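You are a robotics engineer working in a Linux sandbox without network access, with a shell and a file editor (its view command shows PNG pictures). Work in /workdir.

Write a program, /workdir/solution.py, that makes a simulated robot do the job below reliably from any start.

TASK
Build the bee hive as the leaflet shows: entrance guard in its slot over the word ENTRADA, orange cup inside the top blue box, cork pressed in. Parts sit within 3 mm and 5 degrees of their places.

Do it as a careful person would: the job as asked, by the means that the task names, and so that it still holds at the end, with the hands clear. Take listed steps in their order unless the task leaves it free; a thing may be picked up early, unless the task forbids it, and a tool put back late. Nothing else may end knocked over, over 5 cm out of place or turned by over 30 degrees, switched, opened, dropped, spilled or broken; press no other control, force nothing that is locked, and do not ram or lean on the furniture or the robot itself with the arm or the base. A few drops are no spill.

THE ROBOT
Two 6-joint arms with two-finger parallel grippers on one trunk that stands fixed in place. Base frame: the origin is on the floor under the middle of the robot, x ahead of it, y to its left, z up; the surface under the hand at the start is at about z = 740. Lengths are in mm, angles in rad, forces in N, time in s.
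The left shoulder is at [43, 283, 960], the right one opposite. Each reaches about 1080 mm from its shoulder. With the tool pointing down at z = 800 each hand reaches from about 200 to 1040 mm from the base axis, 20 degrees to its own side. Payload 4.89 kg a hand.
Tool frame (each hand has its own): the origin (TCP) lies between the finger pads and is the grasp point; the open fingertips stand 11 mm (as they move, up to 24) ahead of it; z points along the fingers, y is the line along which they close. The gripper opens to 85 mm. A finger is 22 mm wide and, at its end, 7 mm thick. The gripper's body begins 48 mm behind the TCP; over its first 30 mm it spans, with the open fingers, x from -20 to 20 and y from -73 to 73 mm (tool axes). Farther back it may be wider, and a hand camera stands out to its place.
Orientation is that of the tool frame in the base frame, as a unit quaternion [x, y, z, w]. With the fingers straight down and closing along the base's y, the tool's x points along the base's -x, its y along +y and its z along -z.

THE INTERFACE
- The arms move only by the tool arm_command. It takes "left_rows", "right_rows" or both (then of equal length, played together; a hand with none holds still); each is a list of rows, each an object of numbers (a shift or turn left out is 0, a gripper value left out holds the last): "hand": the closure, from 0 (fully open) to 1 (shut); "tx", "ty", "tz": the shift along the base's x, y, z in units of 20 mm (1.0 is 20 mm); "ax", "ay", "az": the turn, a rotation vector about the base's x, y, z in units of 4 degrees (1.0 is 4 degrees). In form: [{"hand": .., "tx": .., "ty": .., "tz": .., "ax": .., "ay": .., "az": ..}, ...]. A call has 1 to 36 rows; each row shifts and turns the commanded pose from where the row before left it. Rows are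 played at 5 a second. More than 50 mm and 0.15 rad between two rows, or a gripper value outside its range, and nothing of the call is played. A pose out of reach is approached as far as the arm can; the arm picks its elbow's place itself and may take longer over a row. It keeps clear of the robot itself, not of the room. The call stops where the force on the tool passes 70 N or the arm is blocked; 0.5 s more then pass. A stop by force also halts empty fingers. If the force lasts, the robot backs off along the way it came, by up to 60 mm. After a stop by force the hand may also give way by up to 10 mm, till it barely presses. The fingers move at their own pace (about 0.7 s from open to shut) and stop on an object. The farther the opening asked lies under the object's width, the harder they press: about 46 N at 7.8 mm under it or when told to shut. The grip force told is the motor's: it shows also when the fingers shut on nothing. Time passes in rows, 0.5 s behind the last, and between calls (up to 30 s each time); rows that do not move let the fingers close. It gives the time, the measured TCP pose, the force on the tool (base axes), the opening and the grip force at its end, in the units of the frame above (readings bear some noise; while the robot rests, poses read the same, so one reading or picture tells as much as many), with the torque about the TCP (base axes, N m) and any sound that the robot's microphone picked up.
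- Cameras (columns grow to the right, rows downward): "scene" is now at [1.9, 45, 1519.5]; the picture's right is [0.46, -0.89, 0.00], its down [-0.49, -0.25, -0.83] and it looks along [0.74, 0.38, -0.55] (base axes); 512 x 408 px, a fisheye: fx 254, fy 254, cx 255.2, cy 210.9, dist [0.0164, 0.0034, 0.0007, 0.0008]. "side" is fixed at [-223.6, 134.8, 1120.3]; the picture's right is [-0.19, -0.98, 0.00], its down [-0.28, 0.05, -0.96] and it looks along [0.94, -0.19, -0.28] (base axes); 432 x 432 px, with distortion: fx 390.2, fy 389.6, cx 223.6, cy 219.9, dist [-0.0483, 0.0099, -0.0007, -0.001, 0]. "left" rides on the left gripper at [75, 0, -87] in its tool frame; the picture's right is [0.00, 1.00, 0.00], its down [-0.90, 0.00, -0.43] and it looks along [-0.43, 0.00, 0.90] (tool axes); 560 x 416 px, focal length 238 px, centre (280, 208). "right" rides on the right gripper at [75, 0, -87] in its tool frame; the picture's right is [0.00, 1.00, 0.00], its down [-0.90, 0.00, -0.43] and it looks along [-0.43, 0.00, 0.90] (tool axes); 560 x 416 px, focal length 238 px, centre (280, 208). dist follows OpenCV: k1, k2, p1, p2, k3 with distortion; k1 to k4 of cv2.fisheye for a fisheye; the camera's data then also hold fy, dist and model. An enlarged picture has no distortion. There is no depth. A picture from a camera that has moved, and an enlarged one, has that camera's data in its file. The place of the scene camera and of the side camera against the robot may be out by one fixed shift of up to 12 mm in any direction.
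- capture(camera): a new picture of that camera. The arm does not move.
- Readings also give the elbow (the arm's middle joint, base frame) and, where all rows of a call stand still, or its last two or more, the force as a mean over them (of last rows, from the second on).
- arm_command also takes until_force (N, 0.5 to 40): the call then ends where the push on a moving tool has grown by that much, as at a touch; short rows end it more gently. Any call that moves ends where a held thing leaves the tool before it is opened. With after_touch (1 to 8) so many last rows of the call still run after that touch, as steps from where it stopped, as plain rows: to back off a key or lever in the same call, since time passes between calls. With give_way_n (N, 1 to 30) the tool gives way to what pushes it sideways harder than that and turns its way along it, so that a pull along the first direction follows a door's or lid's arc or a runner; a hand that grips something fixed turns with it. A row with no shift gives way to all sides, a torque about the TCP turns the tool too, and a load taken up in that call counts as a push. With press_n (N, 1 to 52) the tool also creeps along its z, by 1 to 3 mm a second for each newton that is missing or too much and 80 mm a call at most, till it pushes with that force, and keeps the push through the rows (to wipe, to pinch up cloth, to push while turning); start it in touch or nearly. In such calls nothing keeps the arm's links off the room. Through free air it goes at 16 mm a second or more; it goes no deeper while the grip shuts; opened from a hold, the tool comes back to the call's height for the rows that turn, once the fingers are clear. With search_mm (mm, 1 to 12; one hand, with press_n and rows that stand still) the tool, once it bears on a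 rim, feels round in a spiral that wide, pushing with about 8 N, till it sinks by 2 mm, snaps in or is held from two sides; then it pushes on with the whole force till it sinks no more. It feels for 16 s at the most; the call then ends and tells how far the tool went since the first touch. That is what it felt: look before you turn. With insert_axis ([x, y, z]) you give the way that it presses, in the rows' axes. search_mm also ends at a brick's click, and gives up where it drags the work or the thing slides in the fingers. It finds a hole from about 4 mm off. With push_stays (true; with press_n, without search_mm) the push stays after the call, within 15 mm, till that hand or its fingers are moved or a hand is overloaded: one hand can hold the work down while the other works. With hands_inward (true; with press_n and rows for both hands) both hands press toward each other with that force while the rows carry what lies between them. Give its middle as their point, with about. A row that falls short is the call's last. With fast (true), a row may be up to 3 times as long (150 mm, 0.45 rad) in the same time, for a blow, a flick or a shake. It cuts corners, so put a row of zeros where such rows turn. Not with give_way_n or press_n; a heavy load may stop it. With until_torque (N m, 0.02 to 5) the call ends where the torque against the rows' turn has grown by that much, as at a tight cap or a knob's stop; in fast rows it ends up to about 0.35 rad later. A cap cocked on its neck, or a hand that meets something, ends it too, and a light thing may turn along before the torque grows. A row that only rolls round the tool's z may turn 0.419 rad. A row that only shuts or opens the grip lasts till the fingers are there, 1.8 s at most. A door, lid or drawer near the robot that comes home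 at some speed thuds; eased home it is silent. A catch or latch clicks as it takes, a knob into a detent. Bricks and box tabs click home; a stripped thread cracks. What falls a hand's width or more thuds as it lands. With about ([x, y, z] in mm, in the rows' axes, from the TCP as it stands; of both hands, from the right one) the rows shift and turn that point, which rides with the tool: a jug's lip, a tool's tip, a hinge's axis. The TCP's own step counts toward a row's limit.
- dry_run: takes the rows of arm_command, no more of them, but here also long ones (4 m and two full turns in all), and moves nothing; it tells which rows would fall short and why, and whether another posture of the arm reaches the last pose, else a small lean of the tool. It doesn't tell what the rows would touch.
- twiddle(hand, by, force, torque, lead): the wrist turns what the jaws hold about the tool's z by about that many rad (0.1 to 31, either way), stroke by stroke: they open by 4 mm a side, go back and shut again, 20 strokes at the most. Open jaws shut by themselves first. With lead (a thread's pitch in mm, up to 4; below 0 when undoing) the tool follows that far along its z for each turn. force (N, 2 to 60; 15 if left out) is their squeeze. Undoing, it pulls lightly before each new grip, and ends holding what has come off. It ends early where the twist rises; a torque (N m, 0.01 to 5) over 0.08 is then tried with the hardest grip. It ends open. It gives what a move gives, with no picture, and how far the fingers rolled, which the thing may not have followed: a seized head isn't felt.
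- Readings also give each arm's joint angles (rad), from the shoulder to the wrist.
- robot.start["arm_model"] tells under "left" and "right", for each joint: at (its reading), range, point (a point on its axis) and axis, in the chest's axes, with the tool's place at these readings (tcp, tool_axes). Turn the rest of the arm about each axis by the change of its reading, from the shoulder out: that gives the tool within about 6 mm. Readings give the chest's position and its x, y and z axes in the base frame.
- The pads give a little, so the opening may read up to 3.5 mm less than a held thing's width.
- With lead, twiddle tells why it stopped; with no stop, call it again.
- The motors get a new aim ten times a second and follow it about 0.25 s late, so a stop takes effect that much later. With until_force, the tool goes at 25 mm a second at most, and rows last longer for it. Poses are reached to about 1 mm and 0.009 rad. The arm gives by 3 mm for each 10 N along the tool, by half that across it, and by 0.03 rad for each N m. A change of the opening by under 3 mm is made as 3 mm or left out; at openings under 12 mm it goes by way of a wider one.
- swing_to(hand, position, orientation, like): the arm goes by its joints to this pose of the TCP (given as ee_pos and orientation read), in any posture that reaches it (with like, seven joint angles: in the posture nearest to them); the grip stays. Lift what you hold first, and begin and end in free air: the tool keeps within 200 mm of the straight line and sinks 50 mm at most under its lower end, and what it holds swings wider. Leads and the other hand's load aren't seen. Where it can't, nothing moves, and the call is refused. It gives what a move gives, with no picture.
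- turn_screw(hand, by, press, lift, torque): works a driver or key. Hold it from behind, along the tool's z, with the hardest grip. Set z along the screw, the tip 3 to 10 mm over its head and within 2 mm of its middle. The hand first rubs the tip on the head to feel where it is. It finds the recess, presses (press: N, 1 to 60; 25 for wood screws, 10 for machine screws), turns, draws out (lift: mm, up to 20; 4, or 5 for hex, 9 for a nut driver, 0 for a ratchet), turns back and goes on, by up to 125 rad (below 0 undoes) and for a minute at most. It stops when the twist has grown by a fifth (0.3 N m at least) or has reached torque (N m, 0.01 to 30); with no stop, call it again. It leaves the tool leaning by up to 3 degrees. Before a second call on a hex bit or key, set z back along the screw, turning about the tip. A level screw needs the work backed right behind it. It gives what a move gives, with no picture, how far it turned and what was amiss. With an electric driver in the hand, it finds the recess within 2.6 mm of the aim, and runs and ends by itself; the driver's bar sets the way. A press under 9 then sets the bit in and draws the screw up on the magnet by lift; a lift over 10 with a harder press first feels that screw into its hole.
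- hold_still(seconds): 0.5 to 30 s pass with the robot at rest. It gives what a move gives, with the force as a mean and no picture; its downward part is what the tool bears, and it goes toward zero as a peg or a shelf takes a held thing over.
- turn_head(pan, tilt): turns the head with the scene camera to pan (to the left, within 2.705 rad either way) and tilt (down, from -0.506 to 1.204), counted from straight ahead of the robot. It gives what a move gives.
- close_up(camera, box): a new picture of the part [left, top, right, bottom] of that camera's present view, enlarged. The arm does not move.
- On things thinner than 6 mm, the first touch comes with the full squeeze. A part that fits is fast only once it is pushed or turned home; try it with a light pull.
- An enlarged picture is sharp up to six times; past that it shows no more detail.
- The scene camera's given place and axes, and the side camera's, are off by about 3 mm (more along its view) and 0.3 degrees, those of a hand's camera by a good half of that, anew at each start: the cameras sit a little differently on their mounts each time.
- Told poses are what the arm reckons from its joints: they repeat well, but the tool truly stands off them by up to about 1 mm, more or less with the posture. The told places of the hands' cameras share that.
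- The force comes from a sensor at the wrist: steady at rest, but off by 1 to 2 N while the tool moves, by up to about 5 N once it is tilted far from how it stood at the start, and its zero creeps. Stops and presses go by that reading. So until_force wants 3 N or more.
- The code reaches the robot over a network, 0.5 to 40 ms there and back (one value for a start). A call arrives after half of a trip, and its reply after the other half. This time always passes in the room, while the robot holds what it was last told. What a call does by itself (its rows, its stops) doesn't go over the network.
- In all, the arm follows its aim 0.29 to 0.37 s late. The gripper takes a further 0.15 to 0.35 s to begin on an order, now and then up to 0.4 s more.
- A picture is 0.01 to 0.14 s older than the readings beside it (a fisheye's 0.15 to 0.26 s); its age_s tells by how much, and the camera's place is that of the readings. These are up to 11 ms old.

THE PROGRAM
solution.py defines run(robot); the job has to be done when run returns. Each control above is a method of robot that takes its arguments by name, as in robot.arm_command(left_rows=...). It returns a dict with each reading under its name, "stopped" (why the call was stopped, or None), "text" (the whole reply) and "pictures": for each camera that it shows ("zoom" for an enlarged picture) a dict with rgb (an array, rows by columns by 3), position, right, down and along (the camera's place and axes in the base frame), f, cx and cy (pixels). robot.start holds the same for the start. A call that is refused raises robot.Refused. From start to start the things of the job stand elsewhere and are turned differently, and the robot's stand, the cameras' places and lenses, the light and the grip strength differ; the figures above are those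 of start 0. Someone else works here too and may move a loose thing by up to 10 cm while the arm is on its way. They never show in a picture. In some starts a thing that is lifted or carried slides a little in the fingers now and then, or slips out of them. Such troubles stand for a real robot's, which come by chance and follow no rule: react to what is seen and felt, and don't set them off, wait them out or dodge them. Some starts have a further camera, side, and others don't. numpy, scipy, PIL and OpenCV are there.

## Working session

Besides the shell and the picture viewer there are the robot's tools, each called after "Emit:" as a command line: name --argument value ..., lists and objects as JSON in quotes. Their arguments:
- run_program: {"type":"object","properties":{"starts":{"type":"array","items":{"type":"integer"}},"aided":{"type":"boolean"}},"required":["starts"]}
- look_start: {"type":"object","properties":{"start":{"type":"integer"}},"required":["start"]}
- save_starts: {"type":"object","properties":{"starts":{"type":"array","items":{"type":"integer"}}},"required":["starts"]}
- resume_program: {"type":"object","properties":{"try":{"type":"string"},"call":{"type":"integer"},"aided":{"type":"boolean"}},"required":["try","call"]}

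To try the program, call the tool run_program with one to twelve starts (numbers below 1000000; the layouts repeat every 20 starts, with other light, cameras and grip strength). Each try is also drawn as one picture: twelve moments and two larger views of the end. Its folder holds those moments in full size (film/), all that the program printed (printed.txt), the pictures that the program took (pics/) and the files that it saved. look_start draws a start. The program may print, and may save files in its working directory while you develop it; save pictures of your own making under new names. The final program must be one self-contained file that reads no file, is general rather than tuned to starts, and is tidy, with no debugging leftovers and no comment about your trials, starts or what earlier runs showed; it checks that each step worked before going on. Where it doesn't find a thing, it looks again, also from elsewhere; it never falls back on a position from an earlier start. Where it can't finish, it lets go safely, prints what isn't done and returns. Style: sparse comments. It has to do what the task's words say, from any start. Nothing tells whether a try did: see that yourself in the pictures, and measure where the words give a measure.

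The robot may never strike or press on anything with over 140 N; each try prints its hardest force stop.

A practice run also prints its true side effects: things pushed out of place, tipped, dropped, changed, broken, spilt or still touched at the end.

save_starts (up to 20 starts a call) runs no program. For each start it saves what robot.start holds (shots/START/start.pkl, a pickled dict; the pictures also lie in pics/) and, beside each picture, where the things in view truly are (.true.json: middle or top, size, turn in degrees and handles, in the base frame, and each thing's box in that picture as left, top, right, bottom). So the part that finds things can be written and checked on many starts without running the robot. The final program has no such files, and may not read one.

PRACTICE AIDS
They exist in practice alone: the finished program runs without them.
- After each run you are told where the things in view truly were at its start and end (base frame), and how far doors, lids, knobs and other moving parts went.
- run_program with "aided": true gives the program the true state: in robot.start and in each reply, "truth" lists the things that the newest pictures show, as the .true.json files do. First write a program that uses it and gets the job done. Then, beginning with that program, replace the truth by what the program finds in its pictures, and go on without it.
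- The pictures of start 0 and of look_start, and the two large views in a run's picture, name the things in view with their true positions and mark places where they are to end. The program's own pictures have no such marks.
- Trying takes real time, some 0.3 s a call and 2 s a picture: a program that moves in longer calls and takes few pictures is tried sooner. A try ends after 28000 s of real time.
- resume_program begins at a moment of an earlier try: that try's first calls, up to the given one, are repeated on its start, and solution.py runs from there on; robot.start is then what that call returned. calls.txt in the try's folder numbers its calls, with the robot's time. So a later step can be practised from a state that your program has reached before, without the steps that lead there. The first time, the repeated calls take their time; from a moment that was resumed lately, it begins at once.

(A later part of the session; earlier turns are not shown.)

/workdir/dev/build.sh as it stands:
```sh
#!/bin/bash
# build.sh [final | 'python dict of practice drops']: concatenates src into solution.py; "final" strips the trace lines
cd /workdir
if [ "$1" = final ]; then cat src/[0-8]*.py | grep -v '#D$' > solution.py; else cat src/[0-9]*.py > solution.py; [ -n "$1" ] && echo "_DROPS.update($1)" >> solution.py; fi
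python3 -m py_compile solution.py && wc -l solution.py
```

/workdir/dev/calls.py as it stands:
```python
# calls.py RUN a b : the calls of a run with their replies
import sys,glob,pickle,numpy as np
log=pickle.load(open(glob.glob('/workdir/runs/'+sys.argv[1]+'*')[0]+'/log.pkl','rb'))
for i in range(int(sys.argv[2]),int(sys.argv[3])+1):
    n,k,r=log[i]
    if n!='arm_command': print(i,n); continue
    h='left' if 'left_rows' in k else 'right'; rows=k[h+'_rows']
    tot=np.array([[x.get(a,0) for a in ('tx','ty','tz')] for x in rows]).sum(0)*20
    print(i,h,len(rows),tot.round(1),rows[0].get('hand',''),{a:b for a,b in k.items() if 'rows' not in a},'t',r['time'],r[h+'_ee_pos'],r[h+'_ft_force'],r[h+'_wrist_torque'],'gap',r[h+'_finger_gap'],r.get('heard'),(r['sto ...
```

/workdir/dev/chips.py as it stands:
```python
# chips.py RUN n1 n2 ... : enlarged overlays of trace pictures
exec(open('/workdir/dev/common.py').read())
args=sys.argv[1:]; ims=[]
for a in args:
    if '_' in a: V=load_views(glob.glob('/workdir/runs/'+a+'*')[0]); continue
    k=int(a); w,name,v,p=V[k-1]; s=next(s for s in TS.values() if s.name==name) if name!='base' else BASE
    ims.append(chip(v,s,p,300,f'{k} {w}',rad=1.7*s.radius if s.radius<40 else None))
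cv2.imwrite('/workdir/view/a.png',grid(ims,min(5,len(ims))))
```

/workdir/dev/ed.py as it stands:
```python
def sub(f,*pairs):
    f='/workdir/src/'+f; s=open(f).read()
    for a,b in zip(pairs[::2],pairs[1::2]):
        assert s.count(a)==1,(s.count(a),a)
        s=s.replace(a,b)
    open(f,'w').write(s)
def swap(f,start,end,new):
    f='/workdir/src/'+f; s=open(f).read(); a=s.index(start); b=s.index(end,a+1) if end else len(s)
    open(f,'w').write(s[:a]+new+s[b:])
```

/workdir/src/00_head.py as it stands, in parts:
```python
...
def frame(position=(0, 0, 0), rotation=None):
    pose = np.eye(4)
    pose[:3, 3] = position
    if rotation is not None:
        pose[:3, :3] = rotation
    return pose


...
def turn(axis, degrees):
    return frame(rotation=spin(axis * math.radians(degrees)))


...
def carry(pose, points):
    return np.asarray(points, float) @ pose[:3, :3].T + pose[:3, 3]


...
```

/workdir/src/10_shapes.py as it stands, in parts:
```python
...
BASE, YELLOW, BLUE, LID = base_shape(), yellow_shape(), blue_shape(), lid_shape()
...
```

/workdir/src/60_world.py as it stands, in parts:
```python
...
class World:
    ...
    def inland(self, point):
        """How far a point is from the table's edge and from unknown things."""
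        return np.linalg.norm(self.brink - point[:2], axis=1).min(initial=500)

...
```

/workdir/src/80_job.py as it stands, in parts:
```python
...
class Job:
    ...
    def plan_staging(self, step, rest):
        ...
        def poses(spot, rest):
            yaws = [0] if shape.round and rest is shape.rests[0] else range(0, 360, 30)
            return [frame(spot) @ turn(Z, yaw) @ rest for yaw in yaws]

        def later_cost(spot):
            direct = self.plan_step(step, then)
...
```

```bash
cd /workdir && for s in 1003 1004 1006 1030; do echo == $s; awk '/lid/{f=1} f' runs/036_start$s/trace.txt | grep -n "" | awk '/plan lid/{f=1} f' | cut -c1-230 | head -60; done
```

```text
== 1003
115:c190 44s plan lid [right cost 6.8 later 0 drop 0.0 place lean 58 cam 135 at [727.0, -249.0, 808.0]] from [894.0, -363.0, 740.0] lean 50
116:c194 44s #76 spot lid [[894.5, -362.2, 739.7] yaw 165.4 tilt 0.1 e0.92 c0.94 s0.99 m62] d[0.7, 0.7, -0.3] w[-0.1, 0.0, 0.5]
117:c197 45s #77 between lid [[894.7, -361.6, 739.6] yaw 165.5 tilt 0.2 e0.82 c0.92 s0.95 m33] d[0.2, 0.6, -0.1] w[-0.1, -0.1, 0.1]
118:c198 45s grip 15.90 37.60 [-1.0, -1.7, 2.0]
119:c200 45s #78 held lid [[894.1, -360.7, 760.1] yaw 165.6 tilt 0.3 e0.83 c0.91 s0.91 m33] d[0.1, -0.6, -0.5] w[-0.4, 0.0, 0.3]
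120:c205 46s #79 held lid [[726.0, -249.5, 880.4] yaw -135.1 tilt 108.4 e0.79 c0.99 s0.92 m29] d[-0.2, 0.0, 0.4] w[-0.3, 0.0, -0.2]
121:c207 46s lower [0.81, -0.15, 1.18] [-3.8, 0.3, -2.3] [0.09, -0.04, -0.15]
122:c211 60s #80 spot lid [[767.3, -293.4, 781.4] yaw 128.7 tilt 179.9 e0.91 c1.00 s1.00 m21] d[26.4, -30.7, -40.1] w[79.9, -4.3, -82.2]
123:c211 60s FLIPPED lid
124:c211 65s plan lid [right cost 6.5 later 1.9432952784822066 drop 0.0 place lean 24 cam -120 at [725.0, -254.0, 795.0]] from [767.0, -293.0, 781.0] lean 90
125:c214 74s #81 spot lid [[766.2, -293.3, 780.5] yaw 128.7 tilt 179.9 e0.77 c0.86 s0.88 m19] d[-1.2, 0.2, 0.0] w[-0.0, -0.0, 0.0]
126:c217 74s #82 between lid [[766.0, -293.2, 780.8] yaw 128.5 tilt 179.9 e0.80 c0.90 s0.94 m19] d[-0.4, 0.1, 0.4] w[-0.0, -0.1, -0.2]
127:c218 74s grip 29.60 37.80 [-1.9, -0.7, -0.7]
128:c221 74s prise 15.20 [-1.0, -0.2, 0.3] [-0.6, 0.0, -6.0]
129:c222 75s #83 held lid [[779.2, -291.0, 825.4] yaw 121.3 tilt 144.1 e0.86 c0.82 s0.74 m24] d[-7.8, -7.0, 10.2] w[5.1, -9.7, -0.6]
130:c227 78s #84 held lid [[723.9, -250.5, 869.3] yaw -120.0 tilt 66.2 e0.82 c0.84 s0.76 m22] d[-1.5, 0.5, -3.1] w[-0.1, -0.9, -0.1]
131:c229 78s TROUBLE lid something is in the way on the table
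132:c234 78s #85 spot lid [[667.7, -230.6, 740.0] yaw 142.5 tilt 0.0 e0.91 c0.95 s0.91 m50] d[-72.4, 31.4, -43.6] w[-72.6, -14.4, -86.0]
133:c234 78s plan lid [right cost 0.5 later None drop 0.0 place lean 10 cam 180 at [833.0, 59.0, 925.0]] from [668.0, -231.0, 740.0] lean 10
134:c236 79s #86 fixed blue box [[832.1, 60.1, 889.5] yaw 90.0 tilt 0.1 e0.87 c1.00 s0.88 m66] d[-1.3, 0.9, -0.3] w[0.2, 0.0, 0.3]
135:c240 79s #87 spot lid [[666.9, -230.7, 739.9] yaw 142.6 tilt 0.0 e0.91 c0.96 s0.97 m59] d[-0.8, -0.1, -0.1] w[0.0, 0.0, 0.1]
136:c243 79s #88 between lid [[666.9, -230.6, 739.4] yaw 142.5 tilt 0.0 e0.88 c0.94 s0.89 m46] d[-0.0, 0.1, -0.5] w[-0.0, -0.0, -0.1]
137:c244 79s grip 15.90 37.90 [-0.1, 0.2, 0.5]
138:c246 79s #89 held lid [[667.5, -230.3, 759.9] yaw 142.7 tilt 0.5 e0.89 c0.86 s0.87 m45] d[-0.2, -0.6, -0.4] w[-0.5, -0.4, -0.2]
139:c249 80s #90 held lid [[831.7, -89.2, 811.4] yaw 90.0 tilt 0.3 e0.88 c0.91 s0.86 m43] d[0.1, -0.1, -0.1] w[-0.4, 0.1, -0.1]
140:c252 80s #91 held lid [[831.6, 60.3, 986.3] yaw 90.3 tilt 0.5 e0.87 c0.92 s0.87 m42] d[-0.0, 0.1, 0.0] w[0.5, -0.0, 0.1]
141:c254 80s #92 held lid [[832.5, 60.1, 936.4] yaw 90.0 tilt 0.4 e0.90 c0.93 s0.86 m45] d[0.0, -0.1, 0.1] w[-0.5, -0.0, -0.1]
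142:c256 80s lower [-0.42, 0.2, 4.34] [-0.1, 0.3, -1.3] [-0.12, 0.0, -0.01]
143:c259 81s #93 held lid [[832.9, 60.7, 938.4] yaw 90.0 tilt 0.5 e0.91 c0.93 s0.86 m47] d[-0.1, 0.0, -0.0] w[-0.2, 0.0, -0.0]
144:c261 81s lower [0.09, 0.3, 5.1] [-0.8, 0.4, -0.3] [-0.06, -0.01, 0.01]
145:c264 81s #94 held lid [[832.3, 59.6, 937.4] yaw 90.1 tilt 0.2 e0.86 c0.93 s0.86 m41] d[-0.0, 0.0, 0.1] w[-0.1, -0.2, -0.0]
146:c266 81s lower [-0.44, 0.07, -0.74] [0.0, 0.3, 0.5] [-0.09, 0.02, -0.02]
147:c266 81s centre [1.33, 0.39, -0.0] [1.0, -0.25, -1.0] [0.0, 0.3, 0.5]
148:c267 81s centre [-0.0, -0.1, -0.0] [1.0, -0.25, -1.0] [-0.9, -0.3, 0.4]
149:c270 81s #95 check lid [[832.6, 60.5, 924.8] yaw 90.3 tilt 0.3 e0.95 c0.94 s0.95 m58] d[-0.2, 0.5, 0.3] w[-0.7, -0.1, -179.7]
150:c270 81s plan cork [left cost 1.4 later None drop 0.0 place lean 0 cam 150 at [833.0, 61.0, 938.0]] from [658.0, 91.0, 740.0] lean 0
151:c273 81s #96 fixed lid [[834.7, 60.1, 924.7] yaw 90.0 tilt 0.0 e0.89 c0.97 s0.99 m52] d[2.2, -0.5, -0.1] w[0.0, -0.0, -0.3]
152:c278 82s #97 spot cork [[657.8, 91.3, 739.8] yaw -0.0 tilt 0.0 e0.81 c0.98 s1.00 m14] d[0.0, 0.7, 0.2] w[-0.0, -0.0, 0.0]
153:c279 82s #98 spot cork [[658.1, 91.2, 739.6] yaw -0.1 tilt 0.0 e0.85 c0.97 s1.00 m24] d[0.3, 0.6, -0.0] w[-0.0, 0.0, -0.0]
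154:c282 82s #99 between cork [[658.3, 91.3, 739.8] yaw -0.1 tilt 0.0 e0.94 c0.81 s1.00 m30] d[0.2, 0.2, 0.2] w[-0.0, 0.0, -0.0]
155:c283 82s grip 23.60 33.80 [-0.5, -0.1, 1.1]
156:c285 82s #100 held cork [[659.0, 92.1, 759.1] yaw -0.1 tilt 0.3 e0.89 c0.47 s0.98 m21] d[-0.3, 0.1, 0.5] w[-0.3, -0.1, -0.0]
157:c291 84s #101 held cork [[834.9, 60.3, 952.2] yaw -15.1 tilt 0.4 e0.90 c0.68 s0.98 m25] d[0.0, 0.0, 0.0] w[0.1, 0.2, -0.0]
158:c291 84s #102 fixed lid [[834.6, 60.0, 924.6] yaw 90.1 tilt 0.0 e0.79 c0.95 s0.63 m25] d[-0.2, -0.1, -0.1] w[-0.1, -0.0, 0.1]
159:c293 84s lower [0.12, 0.01, 0.03] [0.2, 0.2, 1.6] [-0.04, -0.01, 0.03]
160:c294 84s cork [0.52, -0.19, -2.57] [0.4, 0.1, 24.2] True
161:c297 84s #103 fixed lid [[834.2, 60.4, 924.8] yaw 90.0 tilt 0.0 e0.82 c0.92 s0.63 m27] d[-0.4, 0.4, 0.1] w[-0.0, 0.0, -0.0]
162:c297 84s #104 check cork [[834.7, 60.3, 936.9] yaw -14.9 tilt 0.3 e0.94 c0.96 s0.80 m24] d[0.1, 0.6, -0.8] w[0.1, 0.3, 75.0]
163:c299 84s peak MB 237
== 1004
153:c251 59s plan lid [right cost 6.1 later 0 drop 0.0 place lean 58 cam -165 at [782.0, -436.0, 808.0]] from [948.0, -479.0, 740.0] lean 50
154:c255 59s #100 spot lid [[946.7, -481.7, 739.9] yaw 153.6 tilt 0.0 e0.88 c0.86 s0.59 m35] d[-1.7, -2.7, -0.1] w[-0.0, -0.0, -0.1]
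155:c258 59s #101 between lid [[946.5, -481.8, 740.5] yaw 153.7 tilt 0.1 e0.85 c0.88 s0.75 m35] d[-0.2, -0.0, 0.6] w[-0.0, -0.0, 0.1]
156:c259 59s grip 16.00 37.30 [-1.3, -0.1, 1.2]
157:c261 59s #102 held lid [[947.3, -482.1, 759.9] yaw 154.1 tilt 0.2 e0.86 c0.84 s0.81 m37] d[-0.2, -0.2, 1.2] w[1.0, 0.3, -0.3]
158:c266 61s #103 held lid [[782.8, -435.6, 879.3] yaw -73.3 tilt 108.0 e0.77 c0.00 s0.82 m-99] d[-0.6, -0.0, 0.8] w[-1.1, -0.0, -0.8]
159:c268 61s lower [-0.45, -0.11, 1.15] [-0.4, -2.3, 1.4] [0.07, -0.03, 0.22]
160:c273 61s #104 spot cork [[661.5, -167.6, 739.0] yaw 0.0 tilt 0.0 e0.90 c0.91 s1.00 m15] d[-0.3, -0.2, 0.0] w[0.0, 0.0, 0.0]
161:c273 78s #105 spot lid [[724.0, -458.1, 780.2] yaw -68.1 tilt 178.3 e0.89 c0.92 s1.00 m20] d[-40.0, -17.5, -41.3] w[21.4, -67.9, 6.9]
162:c273 78s #106 spot cork [[661.5, -167.6, 739.0] yaw 0.0 tilt 0.0 e0.90 c0.91 s1.00 m15] d[-0.3, -0.2, 0.0] w[0.0, 0.0, 0.0]
163:c273 78s FLIPPED lid
164:c273 84s plan lid [right cost 6.8 later 1.868282788016355 drop 0.0 place lean 24 cam -120 at [658.0, -342.0, 795.0]] from [724.0, -458.0, 780.0] lean 90
165:c277 95s #107 spot lid [[724.8, -457.4, 777.5] yaw 21.0 tilt 177.3 e0.81 c0.90 s0.88 m16] d[0.6, 0.2, -2.6] w[-1.4, 2.6, 89.2]
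166:c277 100s plan lid [right cost 6.5 later 1.8375356938992509 drop 0.0 place lean 24 cam 120 at [658.0, -360.0, 795.0]] from [724.0, -458.0, 780.0] lean 90
167:c282 110s #108 spot lid [[724.8, -459.9, 777.5] yaw 22.4 tilt 177.9 e0.80 c0.76 s0.89 m15] d[1.8, -2.5, -2.9] w[-0.6, -1.9, 0.4]
168:c285 111s #109 between lid [[723.1, -458.0, 780.9] yaw 21.9 tilt 179.9 e0.76 c0.80 s0.94 m17] d[-1.4, -0.4, 0.7] w[-0.0, -0.1, 0.2]
169:c286 111s grip 31.20 36.90 [1.6, 0.1, 3.2]
170:c289 111s prise 15.20 [0.9, -0.4, -0.8] [2.2, -0.5, -2.4]
171:c290 113s #110 held lid [[737.6, -462.1, 828.8] yaw 31.7 tilt 144.6 e0.83 c0.80 s0.78 m22] d[-10.6, 4.8, 1.7] w[-4.7, -12.2, 0.4]
172:c294 113s #111 spot cork [[661.8, -166.6, 739.0] yaw -0.0 tilt 0.0 e0.91 c0.97 s1.00 m14] d[-0.1, 0.8, 0.0] w[0.0, -0.0, 0.0]
173:c295 115s #112 held lid [[655.7, -357.6, 868.5] yaw -59.5 tilt 66.4 e0.76 c0.85 s0.79 m18] d[2.7, -0.4, -0.8] w[0.2, 1.4, -0.1]
174:c297 115s TROUBLE lid something is in the way on the table
175:c302 116s #113 spot cork [[661.7, -167.4, 738.9] yaw -0.0 tilt 0.0 e0.96 c0.98 s1.00 m14] d[-0.1, -0.0, -0.1] w[0.0, -0.0, 0.0]
176:c302 128s #114 spot lid [[655.5, -367.0, 797.4] yaw -60.2 tilt 67.2 e0.13 c0.00 s1.00 m-100] d[-3.0, -6.6, 1.7] w[-3.8, -0.7, -0.8]
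177:c304 139s #115 spot lid [[662.8, -361.4, 795.4] yaw -62.1 tilt 62.7 e0.13 c0.00 s1.00 m-100] d[4.0, -1.7, 1.2] w[-1.8, -4.6, -2.6]
178:c306 153s #116 spot lid [[652.2, -361.7, 794.1] yaw -67.5 tilt 66.9 e0.15 c0.00 s1.00 m-100] d[-5.1, -3.7, -1.5] w[-1.0, 0.7, -8.0]
179:c313 177s find lid [[256.6, -179.1, 813.6] yaw 122.0 tilt 74.3 e0.69 c0.79 s0.37 m8]
180:c315 202s #117 spot lid [[257.8, -176.2, 814.5] yaw 121.2 tilt 73.5 e0.22 c0.00 s1.00 m-100] d[2.4, 2.3, 1.2] w[0.9, 3.2, 3.0]
181:c317 215s #118 spot lid [[255.8, -179.4, 813.5] yaw 119.3 tilt 74.2 e0.21 c0.00 s1.00 m-100] d[-1.6, 0.1, -0.1] w[-0.2, -0.1, -2.7]
182:c324 236s find lid None
183:c332 266s find lid [[260.0, -210.3, 800.4] yaw 74.1 tilt 75.9 e0.64 c0.91 s0.54 m5]
184:c334 285s #119 spot lid [[256.9, -208.7, 799.4] yaw 73.3 tilt 76.6 e0.09 c0.00 s1.00 m-100] d[-3.2, 1.4, -1.2] w[0.8, 0.5, -0.8]
185:c336 305s #120 spot lid [[258.0, -204.9, 799.8] yaw 79.0 tilt 77.9 e0.26 c0.00 s1.00 m-100] d[-1.5, 6.8, -1.3] w[2.4, 1.4, 4.8]
186:c343 322s find lid [[239.2, -221.0, 820.4] yaw 110.9 tilt 118.3 e0.67 c0.75 s0.41 m6]
187:c345 337s #121 spot lid [[241.8, -223.1, 821.6] yaw 105.4 tilt 118.2 e0.24 c0.00 s1.00 m-100] d[2.2, -1.9, 1.2] w[1.5, 3.8, -1.1]
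188:c347 357s #122 spot lid [[235.0, -218.5, 816.7] yaw 112.9 tilt 117.9 e0.25 c0.00 s1.00 m-100] d[-4.3, 2.7, -3.6] w[0.1, -0.9, 0.8]
189:c349 358s #123 spot cork [[662.3, -167.8, 739.0] yaw -0.0 tilt 0.0 e0.90 c1.00 s0.87 m-98] d[0.5, -0.4, -0.0] w[-0.0, -0.0, -0.0]
190:c349 362s #124 spot lid [[723.2, -136.8, 739.3] yaw -3.4 tilt 0.0 e0.25 c0.00 s0.89 m-100] d[-1.6, 3.0, -0.3] w[0.0, 0.0, -3.4]
191:c352 362s #125 spot cork [[661.8, -167.0, 738.7] yaw 0.0 tilt 0.0 e0.90 c0.81 s0.97 m15] d[-0.1, 0.3, -0.3] w[0.0, 0.0, 0.0]
192:c352 370s #126 spot lid [[952.6, -139.8, 739.7] yaw -2.4 tilt 0.0 e0.33 c0.00 s0.91 m-100] d[7.9, -0.4, -0.4] w[-0.0, 0.0, -2.4]
193:c354 370s #127 spot cork [[661.2, -167.2, 739.1] yaw -0.0 tilt 0.0 e0.92 c0.97 s1.00 m16] d[-0.6, 0.2, 0.1] w[0.0, 0.0, 0.0]
194:c354 374s #128 spot lid [[723.4, -364.9, 740.1] yaw -5.0 tilt 0.0 e0.06 c0.00 s1.00 m-100] d[-1.8, 4.9, 0.0] w[0.0, -0.0, -5.0]
195:c356 387s #129 spot lid [[950.5, -368.4, 740.5] yaw -0.7 tilt 0.0 e0.09 c0.00 s1.00 m-100] d[5.4, 1.1, -0.0] w[0.0, -0.0, -0.7]
196:c359 387s #130 spot cork [[661.8, -166.9, 739.1] yaw -0.0 tilt 0.0 e0.94 c0.93 s1.00 m17] d[-0.1, 0.5, 0.1] w[-0.0, 0.0, 0.0]
197:c359 394s #131 spot lid [[725.5, 87.8, 739.1] yaw -1.1 tilt 0.0 e0.05 c0.00 s1.00 m-100] d[1.1, -2.4, -0.0] w[0.0, -0.0, -1.1]
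198:c361 402s #132 spot lid [[956.6, 91.3, 739.7] yaw -0.2 tilt 0.0 e0.20 c0.00 s0.98 m-100] d[12.2, 0.7, 0.1] w[0.0, -0.0, -0.2]
199:c364 406s #133 spot lid [[722.2, -566.3, 740.2] yaw -0.3 tilt 0.0 e0.07 c0.00 s1.00 m-100] d[-3.2, 3.4, -0.4] w[-0.0, 0.0, -0.3]
200:c366 411s #134 spot lid [[949.2, -564.1, 740.8] yaw -1.1 tilt 0.0 e0.04 c0.00 s1.00 m-100] d[3.8, 5.3, -0.2] w[0.0, 0.0, -1.1]
201:c369 417s #135 spot lid [[725.9, 277.7, 738.3] yaw -1.0 tilt 0.0 e0.15 c0.00 s1.00 m-100] d[1.8, -12.6, -0.4] w[-0.0, 0.0, -1.0]
202:c371 417s #136 spot parts block [[884.6, 155.7, 740.1] yaw -89.8 tilt 0.0 e1.00 c0.56 s1.00 m51] d[-1.0, 0.8, -0.2] w[-0.0, 0.0, 0.0]
203:c371 425s #137 spot lid [[943.4, 290.6, 739.3] yaw 0.1 tilt 0.0 e0.11 c0.00 s1.00 m-100] d[-0.8, 0.1, 0.2] w[-0.0, 0.0, 0.1]
204:c371 425s TROUBLE lid it is nowhere to be seen
205:c374 425s #138 spot cork [[662.0, -166.9, 738.8] yaw -0.0 tilt 0.0 e0.92 c0.98 s1.00 m13] d[0.2, 0.5, -0.1] w[-0.0, 0.0, 0.0]
206:c374 437s #139 spot lid [[657.3, -368.2, 792.6] yaw -57.5 tilt 67.5 e0.12 c0.00 s1.00 m-100] d[-1.3, -7.4, -3.2] w[-0.8, 1.6, 1.9]
207:c376 449s #140 spot lid [[662.2, -361.3, 795.0] yaw -61.5 tilt 59.4 e0.11 c0.00 s1.00 m-100] d[3.0, -2.0, 1.8] w[1.8, -6.3, -2.0]
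208:c378 462s #141 spot lid [[653.1, -361.9, 796.5] yaw -67.5 tilt 66.9 e0.14 c0.00 s1.00 m-100] d[-4.1, -3.9, 0.9] w[-1.2, 0.6, -8.1]
209:c385 482s find lid [[256.6, -181.0, 812.0] yaw 125.3 tilt 76.0 e0.69 c0.92 s0.40 m7]
210:c387 497s #142 spot lid [[257.4, -177.3, 814.4] yaw 123.7 tilt 74.8 e0.20 c0.00 s1.00 m-100] d[1.9, 3.2, 2.8] w[0.4, 3.3, 2.6]
211:c389 515s #143 spot lid [[261.8, -179.0, 811.6] yaw 130.3 tilt 77.2 e0.17 c0.00 s1.00 m-100] d[5.7, 1.6, -0.8] w[0.5, -1.7, 2.2]
212:c396 530s find lid [[244.3, -235.2, 818.5] yaw 113.9 tilt 121.6 e0.72 c0.91 s0.30 m6]
== 1006
119:c195 47s plan lid [right cost 5.3 later 0 drop 0.0 place lean 58 cam 120 at [684.0, -449.0, 808.0]] from [832.0, -427.0, 740.0] lean 50
120:c199 47s #77 spot lid [[832.6, -427.1, 739.8] yaw 8.7 tilt 0.1 e0.82 c0.97 s0.62 m33] d[1.1, 0.4, 0.0] w[-0.0, 0.0, 0.0]
121:c202 47s #78 between lid [[832.8, -427.5, 740.2] yaw 8.6 tilt 0.1 e0.83 c0.88 s0.78 m33] d[0.1, -0.4, 0.4] w[0.0, -0.0, -0.1]
122:c203 47s grip 15.80 35.80 [-1.1, 0.9, -0.1]
123:c205 47s #79 held lid [[832.2, -427.3, 759.1] yaw 8.2 tilt 0.4 e0.88 c0.85 s0.81 m40] d[-0.4, -0.3, 0.7] w[-0.2, 0.5, 0.5]
124:c210 49s #80 held lid [[683.2, -449.4, 879.9] yaw 29.6 tilt 108.5 e0.80 c0.00 s0.81 m-99] d[0.2, 0.3, 0.1] w[0.5, -0.4, -0.2]
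125:c212 49s lower [0.47, -0.02, -0.4] [-0.3, -1.5, -1.1] [-0.1, -0.22, 0.15]
126:c216 63s #81 spot lid [[658.9, -394.5, 780.2] yaw 112.0 tilt 178.0 e0.87 c0.98 s1.00 m17] d[-15.0, 38.7, -41.3] w[-24.3, -75.0, 68.8]
127:c216 63s FLIPPED lid
128:c216 70s plan lid [right cost 6.9 later 1.8907868086365294 drop 0.0 place lean 24 cam -120 at [628.0, -303.0, 795.0]] from [659.0, -394.0, 780.0] lean 90
129:c220 83s #82 spot lid [[658.4, -393.2, 780.3] yaw 112.0 tilt 179.9 e0.80 c0.76 s0.88 m21] d[-0.6, 0.8, -0.0] w[-0.0, -0.0, 0.0]
130:c223 83s #83 between lid [[660.5, -392.2, 779.1] yaw 112.0 tilt 180.0 e0.82 c0.78 s0.95 m21] d[2.0, 0.9, -1.1] w[-0.0, 0.0, -0.0]
131:c224 83s grip 30.00 35.90 [-2.5, 0.2, 3.4]
132:c227 83s prise 15.20 [-0.6, 0.0, -0.4] [-1.8, -0.3, -1.8]
133:c228 85s #84 held lid [[669.8, -405.5, 831.5] yaw 97.7 tilt 145.5 e0.81 c0.54 s0.74 m19] d[-15.2, -4.1, 0.4] w[3.8, -17.4, -0.4]
134:c233 86s #85 held lid [[624.2, -309.7, 867.2] yaw -122.9 tilt 66.2 e0.85 c0.72 s0.79 m25] d[7.1, 0.1, 1.5] w[-0.1, 7.2, 0.5]
135:c235 86s TROUBLE lid something is in the way on the table
136:c240 87s #86 spot lid [[579.5, -288.7, 740.0] yaw 143.9 tilt 0.0 e0.94 c0.98 s0.94 m54] d[-63.9, 23.9, -43.4] w[-71.8, -15.1, -83.8]
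137:c240 87s plan lid [right cost 0.1 later None drop 0.0 place lean 0 cam 179 at [734.0, -90.0, 925.0]] from [579.0, -289.0, 740.0] lean 0
138:c242 87s #87 fixed blue box [[733.1, -90.0, 889.6] yaw 89.4 tilt 0.3 e0.98 c0.99 s0.88 m86] d[-1.0, 0.1, -0.3] w[0.0, 0.0, -0.1]
139:c247 88s #88 spot lid [[579.5, -289.1, 739.8] yaw 144.0 tilt 0.0 e0.91 c0.98 s0.95 m60] d[0.0, -0.4, -0.2] w[-0.0, -0.0, 0.1]
140:c250 88s #89 between lid [[579.2, -288.8, 739.6] yaw 143.9 tilt 0.1 e0.85 c0.96 s0.86 m39] d[-0.3, 0.3, -0.2] w[-0.0, -0.1, -0.1]
141:c251 88s grip 15.80 35.50 [-0.6, -0.4, -0.7]
142:c253 88s #90 held lid [[579.9, -289.5, 760.0] yaw 144.1 tilt 0.4 e0.89 c0.92 s0.87 m45] d[0.2, -0.3, -0.1] w[0.3, -0.0, -0.2]
143:c256 90s #91 held lid [[732.9, -239.8, 810.6] yaw 89.5 tilt 0.4 e0.91 c0.88 s0.87 m48] d[-0.0, -0.2, 0.1] w[-0.5, -0.0, -0.1]
144:c259 90s #92 held lid [[733.3, -89.5, 984.6] yaw 89.6 tilt 0.9 e0.88 c0.91 s0.87 m43] d[0.0, 0.0, 0.0] w[-0.0, -0.1, 0.0]
145:c261 90s #93 held lid [[733.7, -90.8, 937.4] yaw 89.6 tilt 0.6 e0.90 c0.91 s0.87 m46] d[0.0, 0.0, -0.0] w[0.2, 0.1, -0.0]
146:c263 90s lower [-0.11, -0.04, 0.33] [0.0, 0.2, 0.0] [-0.05, 0.01, 0.0]
147:c263 90s centre [1.32, -0.32, -0.0] [1.0, -0.31, -1.0] [0.0, 0.2, 0.0]
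148:c264 90s centre [0.72, 0.18, -0.0] [1.0, -0.31, -1.0] [-1.5, 0.3, 0.4]
149:c265 90s centre [-0.38, 0.08, -0.0] [1.0, -0.31, -1.0] [-1.7, -0.6, -0.2]
150:c269 90s #94 check lid [[733.8, -90.6, 924.9] yaw 89.0 tilt 0.3 e0.86 c0.96 s0.94 m44] d[0.5, 1.0, 0.3] w[-0.4, 0.2, 179.6]
151:c269 90s plan cork [left cost 1.3 later None drop 0.0 place lean 0 cam 149 at [734.0, -91.0, 938.0]] from [884.0, 222.0, 739.0] lean 0
152:c272 91s #95 fixed lid [[734.5, -89.8, 924.5] yaw 89.4 tilt 0.1 e0.88 c0.98 s0.99 m49] d[0.7, 0.8, -0.4] w[0.0, -0.1, 0.4]
153:c276 91s #96 spot cork [[884.3, 222.5, 739.0] yaw -0.0 tilt 0.0 e0.84 c0.95 s1.00 m15] d[0.2, 0.0, -0.1] w[0.0, -0.0, -0.0]
154:c277 91s #97 spot cork [[884.3, 222.2, 739.6] yaw 0.0 tilt 0.0 e0.87 c0.92 s1.00 m25] d[0.3, -0.3, 0.5] w[0.0, -0.0, -0.0]
155:c280 92s #98 between cork [[883.8, 222.2, 740.0] yaw -0.1 tilt 0.0 e0.94 c0.94 s1.00 m29] d[-0.4, 0.1, 0.2] w[0.0, -0.0, -0.1]
156:c281 92s grip 23.80 28.50 [0.0, -0.6, -0.1]
157:c283 92s #99 held cork [[884.2, 222.0, 759.9] yaw -0.1 tilt 0.3 e0.91 c0.73 s0.97 m25] d[-0.3, -0.2, 0.4] w[-0.2, -0.0, 0.0]
158:c289 94s #100 held cork [[734.4, -89.4, 952.4] yaw -30.9 tilt 0.1 e0.91 c0.73 s0.96 m25] d[0.1, -0.0, -0.2] w[0.0, -0.0, 0.0]
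159:c289 94s #101 fixed lid [[734.8, -89.7, 924.6] yaw 89.3 tilt 0.1 e0.84 c0.97 s0.60 m29] d[0.2, 0.1, 0.1] w[-0.0, -0.1, -0.0]
160:c291 94s lower [-0.22, -0.51, 7.36] [0.1, -0.3, -0.9] [0.04, 0.02, -0.01]
161:c292 94s cork [-0.32, -0.51, -2.64] [0.2, -0.3, 24.0] True
162:c295 94s #102 fixed lid [[734.0, -89.7, 925.0] yaw 89.2 tilt 0.1 e0.84 c0.94 s0.63 m30] d[-0.8, 0.0, 0.4] w[-0.0, 0.0, -0.1]
163:c295 94s #103 check cork [[734.5, -90.0, 937.4] yaw -30.7 tilt 0.2 e0.98 c0.98 s0.82 m27] d[0.3, 0.5, -0.6] w[0.1, -0.0, 60.1]
164:c297 94s peak MB 235
== 1030
121:c209 56s plan lid [right cost 5.3 later 0 drop 0.0 place lean 58 cam -180 at [643.0, -368.0, 808.0]] from [721.0, -386.0, 739.0] lean 50
122:c213 57s #79 spot lid [[719.7, -386.5, 739.4] yaw 132.6 tilt 0.0 e0.92 c0.97 s0.98 m62] d[-1.0, -0.4, 0.1] w[-0.0, 0.0, 0.1]
123:c216 57s #80 between lid [[719.4, -386.5, 739.4] yaw 132.6 tilt 0.1 e0.86 c0.75 s0.94 m37] d[-0.3, 0.1, 0.0] w[0.1, 0.0, 0.1]
124:c217 57s grip 16.10 53.10 [-0.2, 0.7, -0.8]
125:c219 57s #81 held lid [[720.0, -387.1, 759.1] yaw 132.7 tilt 0.2 e0.85 c0.66 s0.91 m36] d[-0.0, -0.4, -0.1] w[-0.2, 0.1, 0.1]
126:c224 59s #82 held lid [[643.0, -367.8, 879.5] yaw 89.6 tilt 108.0 e0.82 c0.99 s0.91 m31] d[-0.2, -0.1, 0.3] w[-0.2, -0.1, -0.1]
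127:c226 59s lower [0.08, -0.35, -0.42] [-0.6, -0.2, -0.5] [0.11, 0.09, -0.07]
128:c230 78s #83 spot lid [[705.5, -374.1, 780.6] yaw -97.6 tilt 178.4 e0.93 c0.99 s1.00 m22] d[43.8, -6.4, -40.9] w[-103.4, 8.6, 140.5]
129:c230 78s FLIPPED lid
130:c230 93s plan lid [right cost 18.7 later 1.898904374022727 drop 0.0 place lean 24 cam 120 at [706.0, -317.0, 795.0]] from [706.0, -374.0, 780.0] lean 90
131:c234 101s #84 spot lid [[705.7, -374.6, 780.6] yaw -97.7 tilt 179.9 e0.75 c0.81 s0.88 m17] d[0.0, -0.1, 0.5] w[0.0, -0.0, -0.3]
132:c237 101s #85 between lid [[705.3, -375.0, 780.7] yaw -97.6 tilt 179.9 e0.83 c0.84 s0.94 m21] d[-0.4, -0.4, 0.1] w[-0.0, -0.0, 0.1]
133:c238 101s grip 29.90 52.60 [-1.2, -1.9, 7.8]
134:c241 101s prise 15.20 [0.6, -0.1, -0.4] [0.5, -1.0, -0.8]
135:c242 101s #86 held lid [[721.9, -376.6, 836.1] yaw -97.4 tilt 151.6 e0.94 c0.87 s0.84 m27] d[0.1, -2.0, 7.9] w[1.8, -0.1, 0.0]
136:c247 102s #87 held lid [[707.4, -315.5, 865.7] yaw 120.1 tilt 66.0 e0.94 c0.86 s0.84 m27] d[0.0, 0.1, 0.7] w[-0.2, -0.0, 0.0]
137:c249 102s lower [0.49, 0.18, -1.92] [-0.3, 0.4, 0.0] [-0.14, -0.07, 0.0]
138:c253 102s #88 spot lid [[672.1, -336.2, 739.9] yaw 119.7 tilt 0.0 e0.93 c0.97 s0.99 m57] d[-49.8, -28.1, -43.3] w[32.9, -57.2, -0.3]
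139:c253 102s plan lid [right cost 0.1 later None drop 0.0 place lean 0 cam 180 at [735.0, -39.0, 924.0]] from [672.0, -336.0, 740.0] lean 0
140:c255 102s #89 fixed blue box [[735.8, -38.5, 889.4] yaw 89.9 tilt 0.2 e0.98 c0.99 s0.84 m82] d[0.9, 0.4, 0.1] w[0.0, -0.1, 0.0]
141:c260 103s #90 spot lid [[671.9, -336.6, 739.4] yaw 119.7 tilt 0.0 e0.90 c0.94 s0.95 m58] d[-0.2, -0.4, -0.4] w[-0.0, -0.0, 0.0]
142:c263 103s #91 between lid [[672.0, -337.0, 739.7] yaw 119.8 tilt 0.0 e0.88 c0.90 s0.89 m45] d[0.1, -0.5, 0.4] w[0.0, 0.0, 0.0]
143:c264 103s grip 16.10 52.90 [0.4, -0.1, -0.2]
144:c266 103s #92 held lid [[672.7, -337.9, 759.5] yaw 119.5 tilt 0.2 e0.84 c0.90 s0.87 m38] d[-0.2, -0.5, 0.1] w[0.1, -0.1, 0.2]
145:c269 105s #93 held lid [[735.6, -187.9, 811.6] yaw 89.9 tilt 0.0 e0.90 c0.89 s0.87 m46] d[-0.0, -0.0, 0.0] w[0.1, 0.1, -0.0]
146:c272 105s #94 held lid [[735.8, -38.0, 985.4] yaw 89.9 tilt 0.4 e0.91 c0.93 s0.87 m48] d[-0.0, 0.0, 0.1] w[-0.2, -0.1, 0.0]
147:c274 105s #95 held lid [[735.8, -38.7, 937.9] yaw 89.9 tilt 0.3 e0.91 c0.90 s0.87 m48] d[-0.1, -0.0, 0.0] w[-0.1, -0.0, -0.0]
148:c276 105s lower [0.17, -0.04, -0.25] [0.2, -0.3, -0.3] [-0.01, 0.03, 0.0]
149:c276 105s centre [0.41, -1.27, -0.0] [0.53, -1.0, -1.0] [0.2, -0.3, -0.3]
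150:c277 105s centre [0.3, -0.17, -0.0] [0.53, -1.0, -1.0] [-0.5, 0.6, -0.3]
151:c280 106s #96 check lid [[735.9, -39.3, 924.6] yaw 89.9 tilt 0.3 e0.90 c0.94 s0.94 m54] d[1.0, 0.3, 0.2] w[0.6, 0.2, 180.0]
152:c280 106s plan cork [left cost 1.0 later None drop 0.0 place lean 0 cam 150 at [736.0, -39.0, 938.0]] from [577.0, 299.0, 740.0] lean 0
153:c283 106s #97 fixed lid [[735.1, -39.3, 924.7] yaw 89.8 tilt 0.0 e0.94 c0.98 s0.99 m66] d[-0.8, 0.0, 0.1] w[-0.0, 0.0, -0.0]
154:c288 107s #98 spot cork [[576.5, 298.8, 739.6] yaw 0.0 tilt 0.0 e0.85 c0.98 s1.00 m15] d[0.0, -0.6, -0.1] w[-0.0, -0.0, 0.0]
155:c289 107s #99 spot cork [[576.7, 298.9, 739.6] yaw 0.0 tilt 0.0 e0.88 c0.97 s1.00 m26] d[0.2, -0.5, -0.1] w[-0.0, 0.0, 0.0]
156:c292 107s #100 between cork [[576.4, 299.0, 740.1] yaw -0.0 tilt 0.0 e0.94 c0.93 s1.00 m29] d[-0.4, 0.1, 0.6] w[0.0, 0.0, -0.0]
157:c293 107s grip 24.00 42.20 [-0.1, -0.6, 1.2]
158:c295 107s #101 held cork [[576.4, 298.3, 759.5] yaw 0.0 tilt 0.1 e0.88 c0.65 s0.97 m23] d[-0.4, -0.4, 0.6] w[-0.1, -0.1, 0.0]
159:c301 110s #102 held cork [[735.2, -38.9, 952.3] yaw -30.6 tilt 0.4 e0.87 c0.82 s0.97 m23] d[0.1, -0.0, 0.1] w[0.1, 0.3, -0.0]
160:c301 110s #103 fixed lid [[735.0, -39.4, 924.3] yaw 89.8 tilt 0.1 e0.89 c0.95 s0.61 m34] d[-0.1, -0.0, -0.4] w[-0.1, 0.0, 0.0]
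161:c303 110s lower [-0.1, 0.36, 0.34] [-0.1, -0.3, 2.1] [0.04, 0.04, -0.01]
162:c304 110s cork [0.2, 0.16, -1.76] [-1.9, 1.4, 24.2] False
163:c311 110s lower [-0.21, -0.02, -0.57] [0.3, 0.0, 2.0] [0.0, 0.08, 0.0]
164:c314 110s press [0.19, -0.22, -1.97] [0.3, -0.1, 4.0] False
165:c317 110s #104 fixed lid [[735.0, -38.3, 924.7] yaw 89.9 tilt 0.1 e0.86 c0.98 s0.71 m39] d[0.0, 1.1, 0.3] w[0.0, 0.0, 0.1]
166:c317 110s #105 check cork [[735.3, -38.6, 937.1] yaw -30.2 tilt 0.3 e0.93 c0.99 s0.83 m23] d[0.3, 0.3, -0.6] w[-0.0, 0.3, 59.9]
167:c318 110s peak MB 246
```

```bash
cd /workdir && python3 dev/calls.py 036_start1004 286 302 260; python3 dev/calls.py 036_start1003 226 234 260; python3 dev/chips.py 036_start1004 109 110 112 114
```

```text
286 right 3 [0 0 0] 1.0 {} t 539.7 [700.9, -398.4, 780.1] [1.6, 0.1, 3.2] [-0.47, -0.06, -0.27] gap 31.2 None 
287 right 20 [ 0.  0. 80.]  {} t 544.3 [701.0, -399.2, 857.7] [2.3, -0.6, -3.1] [0.0, 0.16, -0.25] gap 15.2 None 
288 right 1 [-0.1  0.8  2.4]  {} t 545.1 [700.1, -398.1, 861.0] [2.0, -0.4, -2.0] [0.12, 0.19, -0.23] gap 15.2 None 
289 right 1 [ 0.8 -0.3 -0.9]  {} t 545.9 [701.8, -398.8, 859.3] [2.2, -0.5, -2.4] [0.08, 0.19, -0.26] gap 15.2 None 
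290 close_up
291 right 4 [  0.   0. 160.]  {} t 549.4 [701.6, -398.4, 1020.0] [2.7, -1.0, -3.1] [0.05, 0.21, -0.27] gap 15.2 None 
292 right 25 [-54.3  25.2 -21.2]  {} t 555.1 [647.6, -372.5, 998.7] [-0.6, -0.6, -1.9] [0.07, -0.1, -0.03] gap 15.2 None 
293 right 2 [ -0.3  -0.7 -54.9]  {} t 556.1 [646.7, -372.8, 943.2] [-1.4, -0.5, -1.1] [0.04, -0.19, -0.04] gap 15.2 None 
294 capture
295 close_up
296 right 17 [  1.4  -0.6 -65.5]  {'until_force': 4} t 562.4 [648.3, -373.2, 885.2] [-0.9, -0.5, -1.2] [0.05, -0.09, -0.02] gap 15.2 None stopped in row 17 (right hand): the force on the tool changed by as much as was asked; the commanded pose now lies on the row's line, as far along as the tool got
297 right 6 [ 0.  0. 62.]  {} t 564.3 [648.1, -372.6, 946.5] [-1.0, -0.1, -0.9] [-0.05, -0.12, -0.06] gap 15.2 None 
298 right 36 [   0.    0. -143.]  {'until_force': 4} t 568.4 [648.5, -373.7, 884.7] [-1.4, 0.1, 0.5] [0.02, -0.16, -0.04] gap 15.2 None stopped in row 18 (right hand): the force on the tool changed by as much as was asked; the commanded pose now lies on the row's line, as far along as the tool got
299 right 3 [0 0 0] 0.6423529411764706 {} t 570.0 [648.4, -373.8, 884.7] [-0.9, -0.6, -0.1] [0.08, -0.12, -0.02] gap 30.4 None 
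300 right 4 [ 0.  0. 27.]  {} t 571.4 [648.5, -373.8, 912.5] [-1.1, -0.7, 0.2] [0.11, -0.13, -0.05] gap 30.4 thud 
301 right 9 [ 60.7  22.9 100.9]  {} t 574.0 [709.0, -350.9, 1013.0] [-0.2, -1.0, -0.2] [0.17, -0.06, -0.01] gap 30.4 None 
302 capture
226 capture
227 close_up
228 right 17 [  0.7  -1.9 -67.8]  {'until_force': 4} t 451.1 [711.0, -239.1, 887.2] [0.6, -0.3, -0.7] [0.11, 0.13, -0.04] gap 15.2 None stopped in row 17 (right hand): the force on the tool changed by as much as was asked; the commanded pose now lies on the row's line, as far along as the tool got
229 right 6 [ 0.  0. 62.]  {} t 452.9 [710.7, -239.3, 949.3] [0.6, -0.1, -1.1] [0.07, 0.12, -0.07] gap 15.2 None 
230 right 36 [   0.     0.  -142.2]  {'until_force': 4} t 457.1 [710.8, -239.1, 887.1] [0.0, -1.0, 1.2] [0.14, 0.11, -0.04] gap 15.2 None stopped in row 18 (right hand): the force on the tool changed by as much as was asked; the commanded pose now lies on the row's line, as far along as the tool got
231 right 3 [0 0 0] 0.6423529411764706 {} t 458.8 [710.8, -239.0, 887.1] [0.4, -0.5, 1.1] [0.13, 0.11, -0.02] gap 30.4 None 
232 right 4 [ 0.   0.  24.9]  {} t 460.2 [711.0, -238.9, 912.1] [0.1, -0.5, 0.3] [0.08, 0.03, -0.03] gap 30.4 None 
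233 right 9 [ 64.2 -23.1 101.5]  {} t 462.8 [775.1, -262.3, 1013.4] [-0.4, 0.4, 0.1] [-0.06, -0.05, -0.02] gap 30.4 None 
234 capture
```

View /workdir/view/a.png

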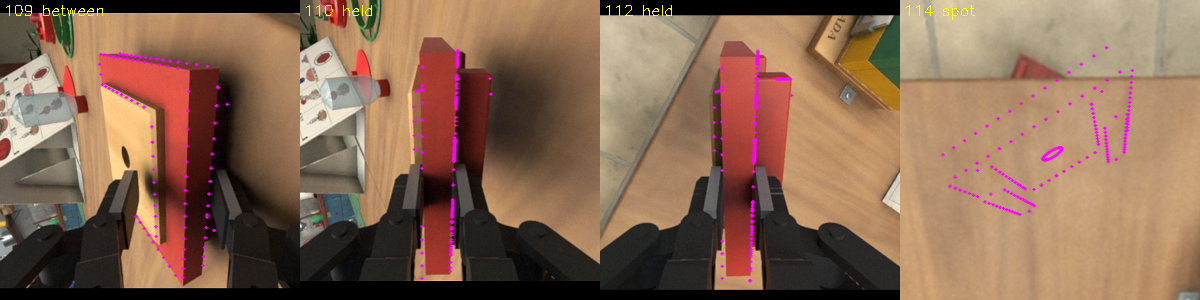

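```bash
cd /workdir && cat > /tmp/e1.py <<'EOF'
exec(open('dev/ed.py').read())
sub('80_job.py', '''            return [frame(spot) @ turn(Z, yaw) @ rest for yaw in yaws]

        def later_cost''', '''            turned = [frame(spot) @ turn(Z, yaw) @ rest for yaw in yaws]
            return [pose for pose in turned if shape is not LID or rest is shape.rests[0]
                    or self.world.inland(carry(pose, -65 * Z)) > 85]

        def later_cost''')
EOF
python3 /tmp/e1.py && sed -n 100,215p src/10_shapes.py
```

```text
    shape.rectangle(outer, outer, top)
    shape.rectangle(inner, inner, top)
    shape.posts(outer, outer, (foot, top))
    for side in (-1, 1):
        shape.block(outer, (side * INNER, side * OUTER), (foot, top))
        shape.block((side * INNER, side * OUTER), outer, (foot, top))
    for quarter in range(4):
        shape.paint(np.linspace(-53, 35, 6), [53.5], [top], turn(Z, 90 * quarter))


def base_shape():
    shape = Shape("base", 8, 31)
    add_walls(shape, 22)
    shape.rectangle((-44.8, 44.8), (-44.8, 44.8), 22)
    shape.loop([(-61.6, -62, 22), (-61.6, -96.8, 22), (61.6, -96.8, 22), (61.6, -62, 22)])
    shape.rectangle((-61.8, 61.8), (-97, 61.8), 0, "weak")
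    shape.posts((-61.8, 61.8), (-97,), (0, 22))
    shape.block((-61.6, 61.6), (-96.8, 61.6), (0, 22))
    shape.paint(np.linspace(-52, 52, 5), [-70], [22])
    shape.paint([-52, 52], [-88], [22])
    shape.lookalikes = [turn(Z, 90 * k) for k in range(4)]
    return shape


def box_shape(name, height, floor, hole, recess=0):
    shape = Shape(name, 8, height)
    add_walls(shape, SPIGOT)
    shape.rectangle((-OUTER, OUTER), (-OUTER, OUTER), SPIGOT, "weak")
    shape.rectangle((-44.6, 44.6), (-44.6, 44.6), floor, "weak")
    shape.rectangle((-43, 43), (-43, 43), 0, "weak")
    shape.ring(hole, floor, count=20)
    shape.ring(hole, recess, count=20)
    shape.block((-44, 44), (-44, 44), (0, floor), bore=hole)
    for x, y in itertools.product((-1, 1), (-1, 1)):
        shape.line((x * INNER, y * INNER, height), (x * OUTER, y * INNER, height), "seam", 3)
    for quarter in range(4):
        shape.paint(np.linspace(-45, 45, 3), [OUTER], [15, height - 8], turn(Z, 90 * quarter))
        shape.paint(np.linspace(-53, 35, 4), [53.5], [SPIGOT], turn(Z, 90 * quarter))
    shape.twins = [LEVEL, turn(Z, 180)]
    shape.lookalikes = [LEVEL, turn(Z, 90)]
    shape.sides = [resting(shape, turn(X, -tilt) @ turn(Z, yaw)) for tilt in (90, 97) for yaw in (0, 90, -90)]
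    return with_tumbles(shape, 90)


def resting(shape, rotation):
    """The pose in which a shape, so turned, lies on z = 0 with its middle over the origin."""
    pose = rotation @ frame(-shape.middle)
    return shifted(pose, -Z * shape.lowest(pose))


def with_tumbles(shape, period):
    """Adds the ways in which a fallen part may lean; its looks repeat after period degrees."""
    for tilt in range(0, 181, 15):
        count = max(1, round(period / 15 * math.sin(math.radians(tilt))))
        shape.tumbles += [resting(shape, turn(X, tilt) @ turn(Z, period * k / count)) for k in range(count)]
    return shape


def yellow_shape():
    shape = box_shape("yellow box", 52, 9, 32)
    wall, back, front, top = -OUTER, -OUTER - 5.2, -OUTER - 8, 37
    for k in (-1, 1):
        shape.loop([(k * 25, wall, top), (k * 25, front, top), (k * 14, front, top), (k * 14, back, top),
                    (k * 21, back, top), (k * 21, wall, top)], "rail", 2.5)
        shape.line((k * 25, front, 9), (k * 25, front, top), "rail", 4)
        shape.line((k * 14, front, 12), (k * 14, front, top), "rail", 4)
        shape.block((k * 25, k * 21), (front, wall), (9, top))
        shape.block((k * 25, k * 14), (front, back), (9, top))
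    shape.line((-25, front, 9), (25, front, 9), "rail", 5)
    shape.ring(4.9, 0, "rail", frame((0, wall, 29)) @ turn(X, 90), 8)
    shape.block((-25, 25), (front, wall), (9, 12))
    shape.twins = [LEVEL]
    shape.lookalikes = [turn(Z, 90 * k) for k in range(4)]
    return shape


def blue_shape():
    shape = box_shape("blue box", 42, 12, 19, 5)
    shape.block((-20, 20), (-20, 20), (0, 4))
    for k, z in itertools.product((-1, 1), (0, 12)):
        shape.rectangle((k * 28, k * 36), (-28, 28), z)
    return shape


def lid_shape():
    shape = Shape("lid", 8, 40)
    plate = (-63.7, 63.7)
    shape.rectangle(plate, plate, 23)
    shape.rectangle(plate, plate, 7.6, "weak")
    shape.block(plate, plate, (7.6, 23), bore=7.9)
    shape.block((-44, 44), (-44, 44), (0, 7.6), bore=7.9)
    shape.ring(7.9, 23, count=28)
    for k in (-1, 1):
        cleat = (k * 36.4, k * 51.5), (-53.3, 53.3)
        shape.rectangle(*cleat, 39.9)
        shape.rectangle(*cleat, 23, "weak")
        shape.block(*cleat, (23, 39.9))
        shape.paint([k * 44], np.linspace(-44, 44, 5), [39.9])
        shape.paint([k * 20], np.linspace(-50, 50, 5), [23])
        shape.paint([k * 55], np.linspace(-50, 50, 5), [7.6])
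        shape.paint([k * 63.7], np.linspace(-50, 50, 3), [15])
        shape.paint(np.linspace(-50, 50, 3), [k * 63.7], [15])
    shape.rectangle((-44, 44), (-44, 44), 0.5, "weak")
    shape.twins = [LEVEL, turn(Z, 180)]
    shape.sides = [resting(shape, turn(X, 66) @ turn(Z, yaw)) for yaw in (0, 90)]
    return with_tumbles(shape, 180)


def round_rests(shape, radius):
    shape.round = True
    shape.rests = [LEVEL, frame(Z * radius) @ turn(X, 90) @ frame(-shape.middle),
                   frame(Z * shape.height) @ turn(X, 180)]
    shape.twins = [turn(Z, 15 * k) for k in range(24)]
    with_tumbles(shape, 1)
```

```bash
cd /workdir && sed -i 's/carry(pose, -65 \* Z)) > 85/carry(pose, -45 * Z)) > 85/' src/80_job.py && dev/build.sh '{"flip":["blue box", "lid"]}'
```

```text
2519 solution.py
```

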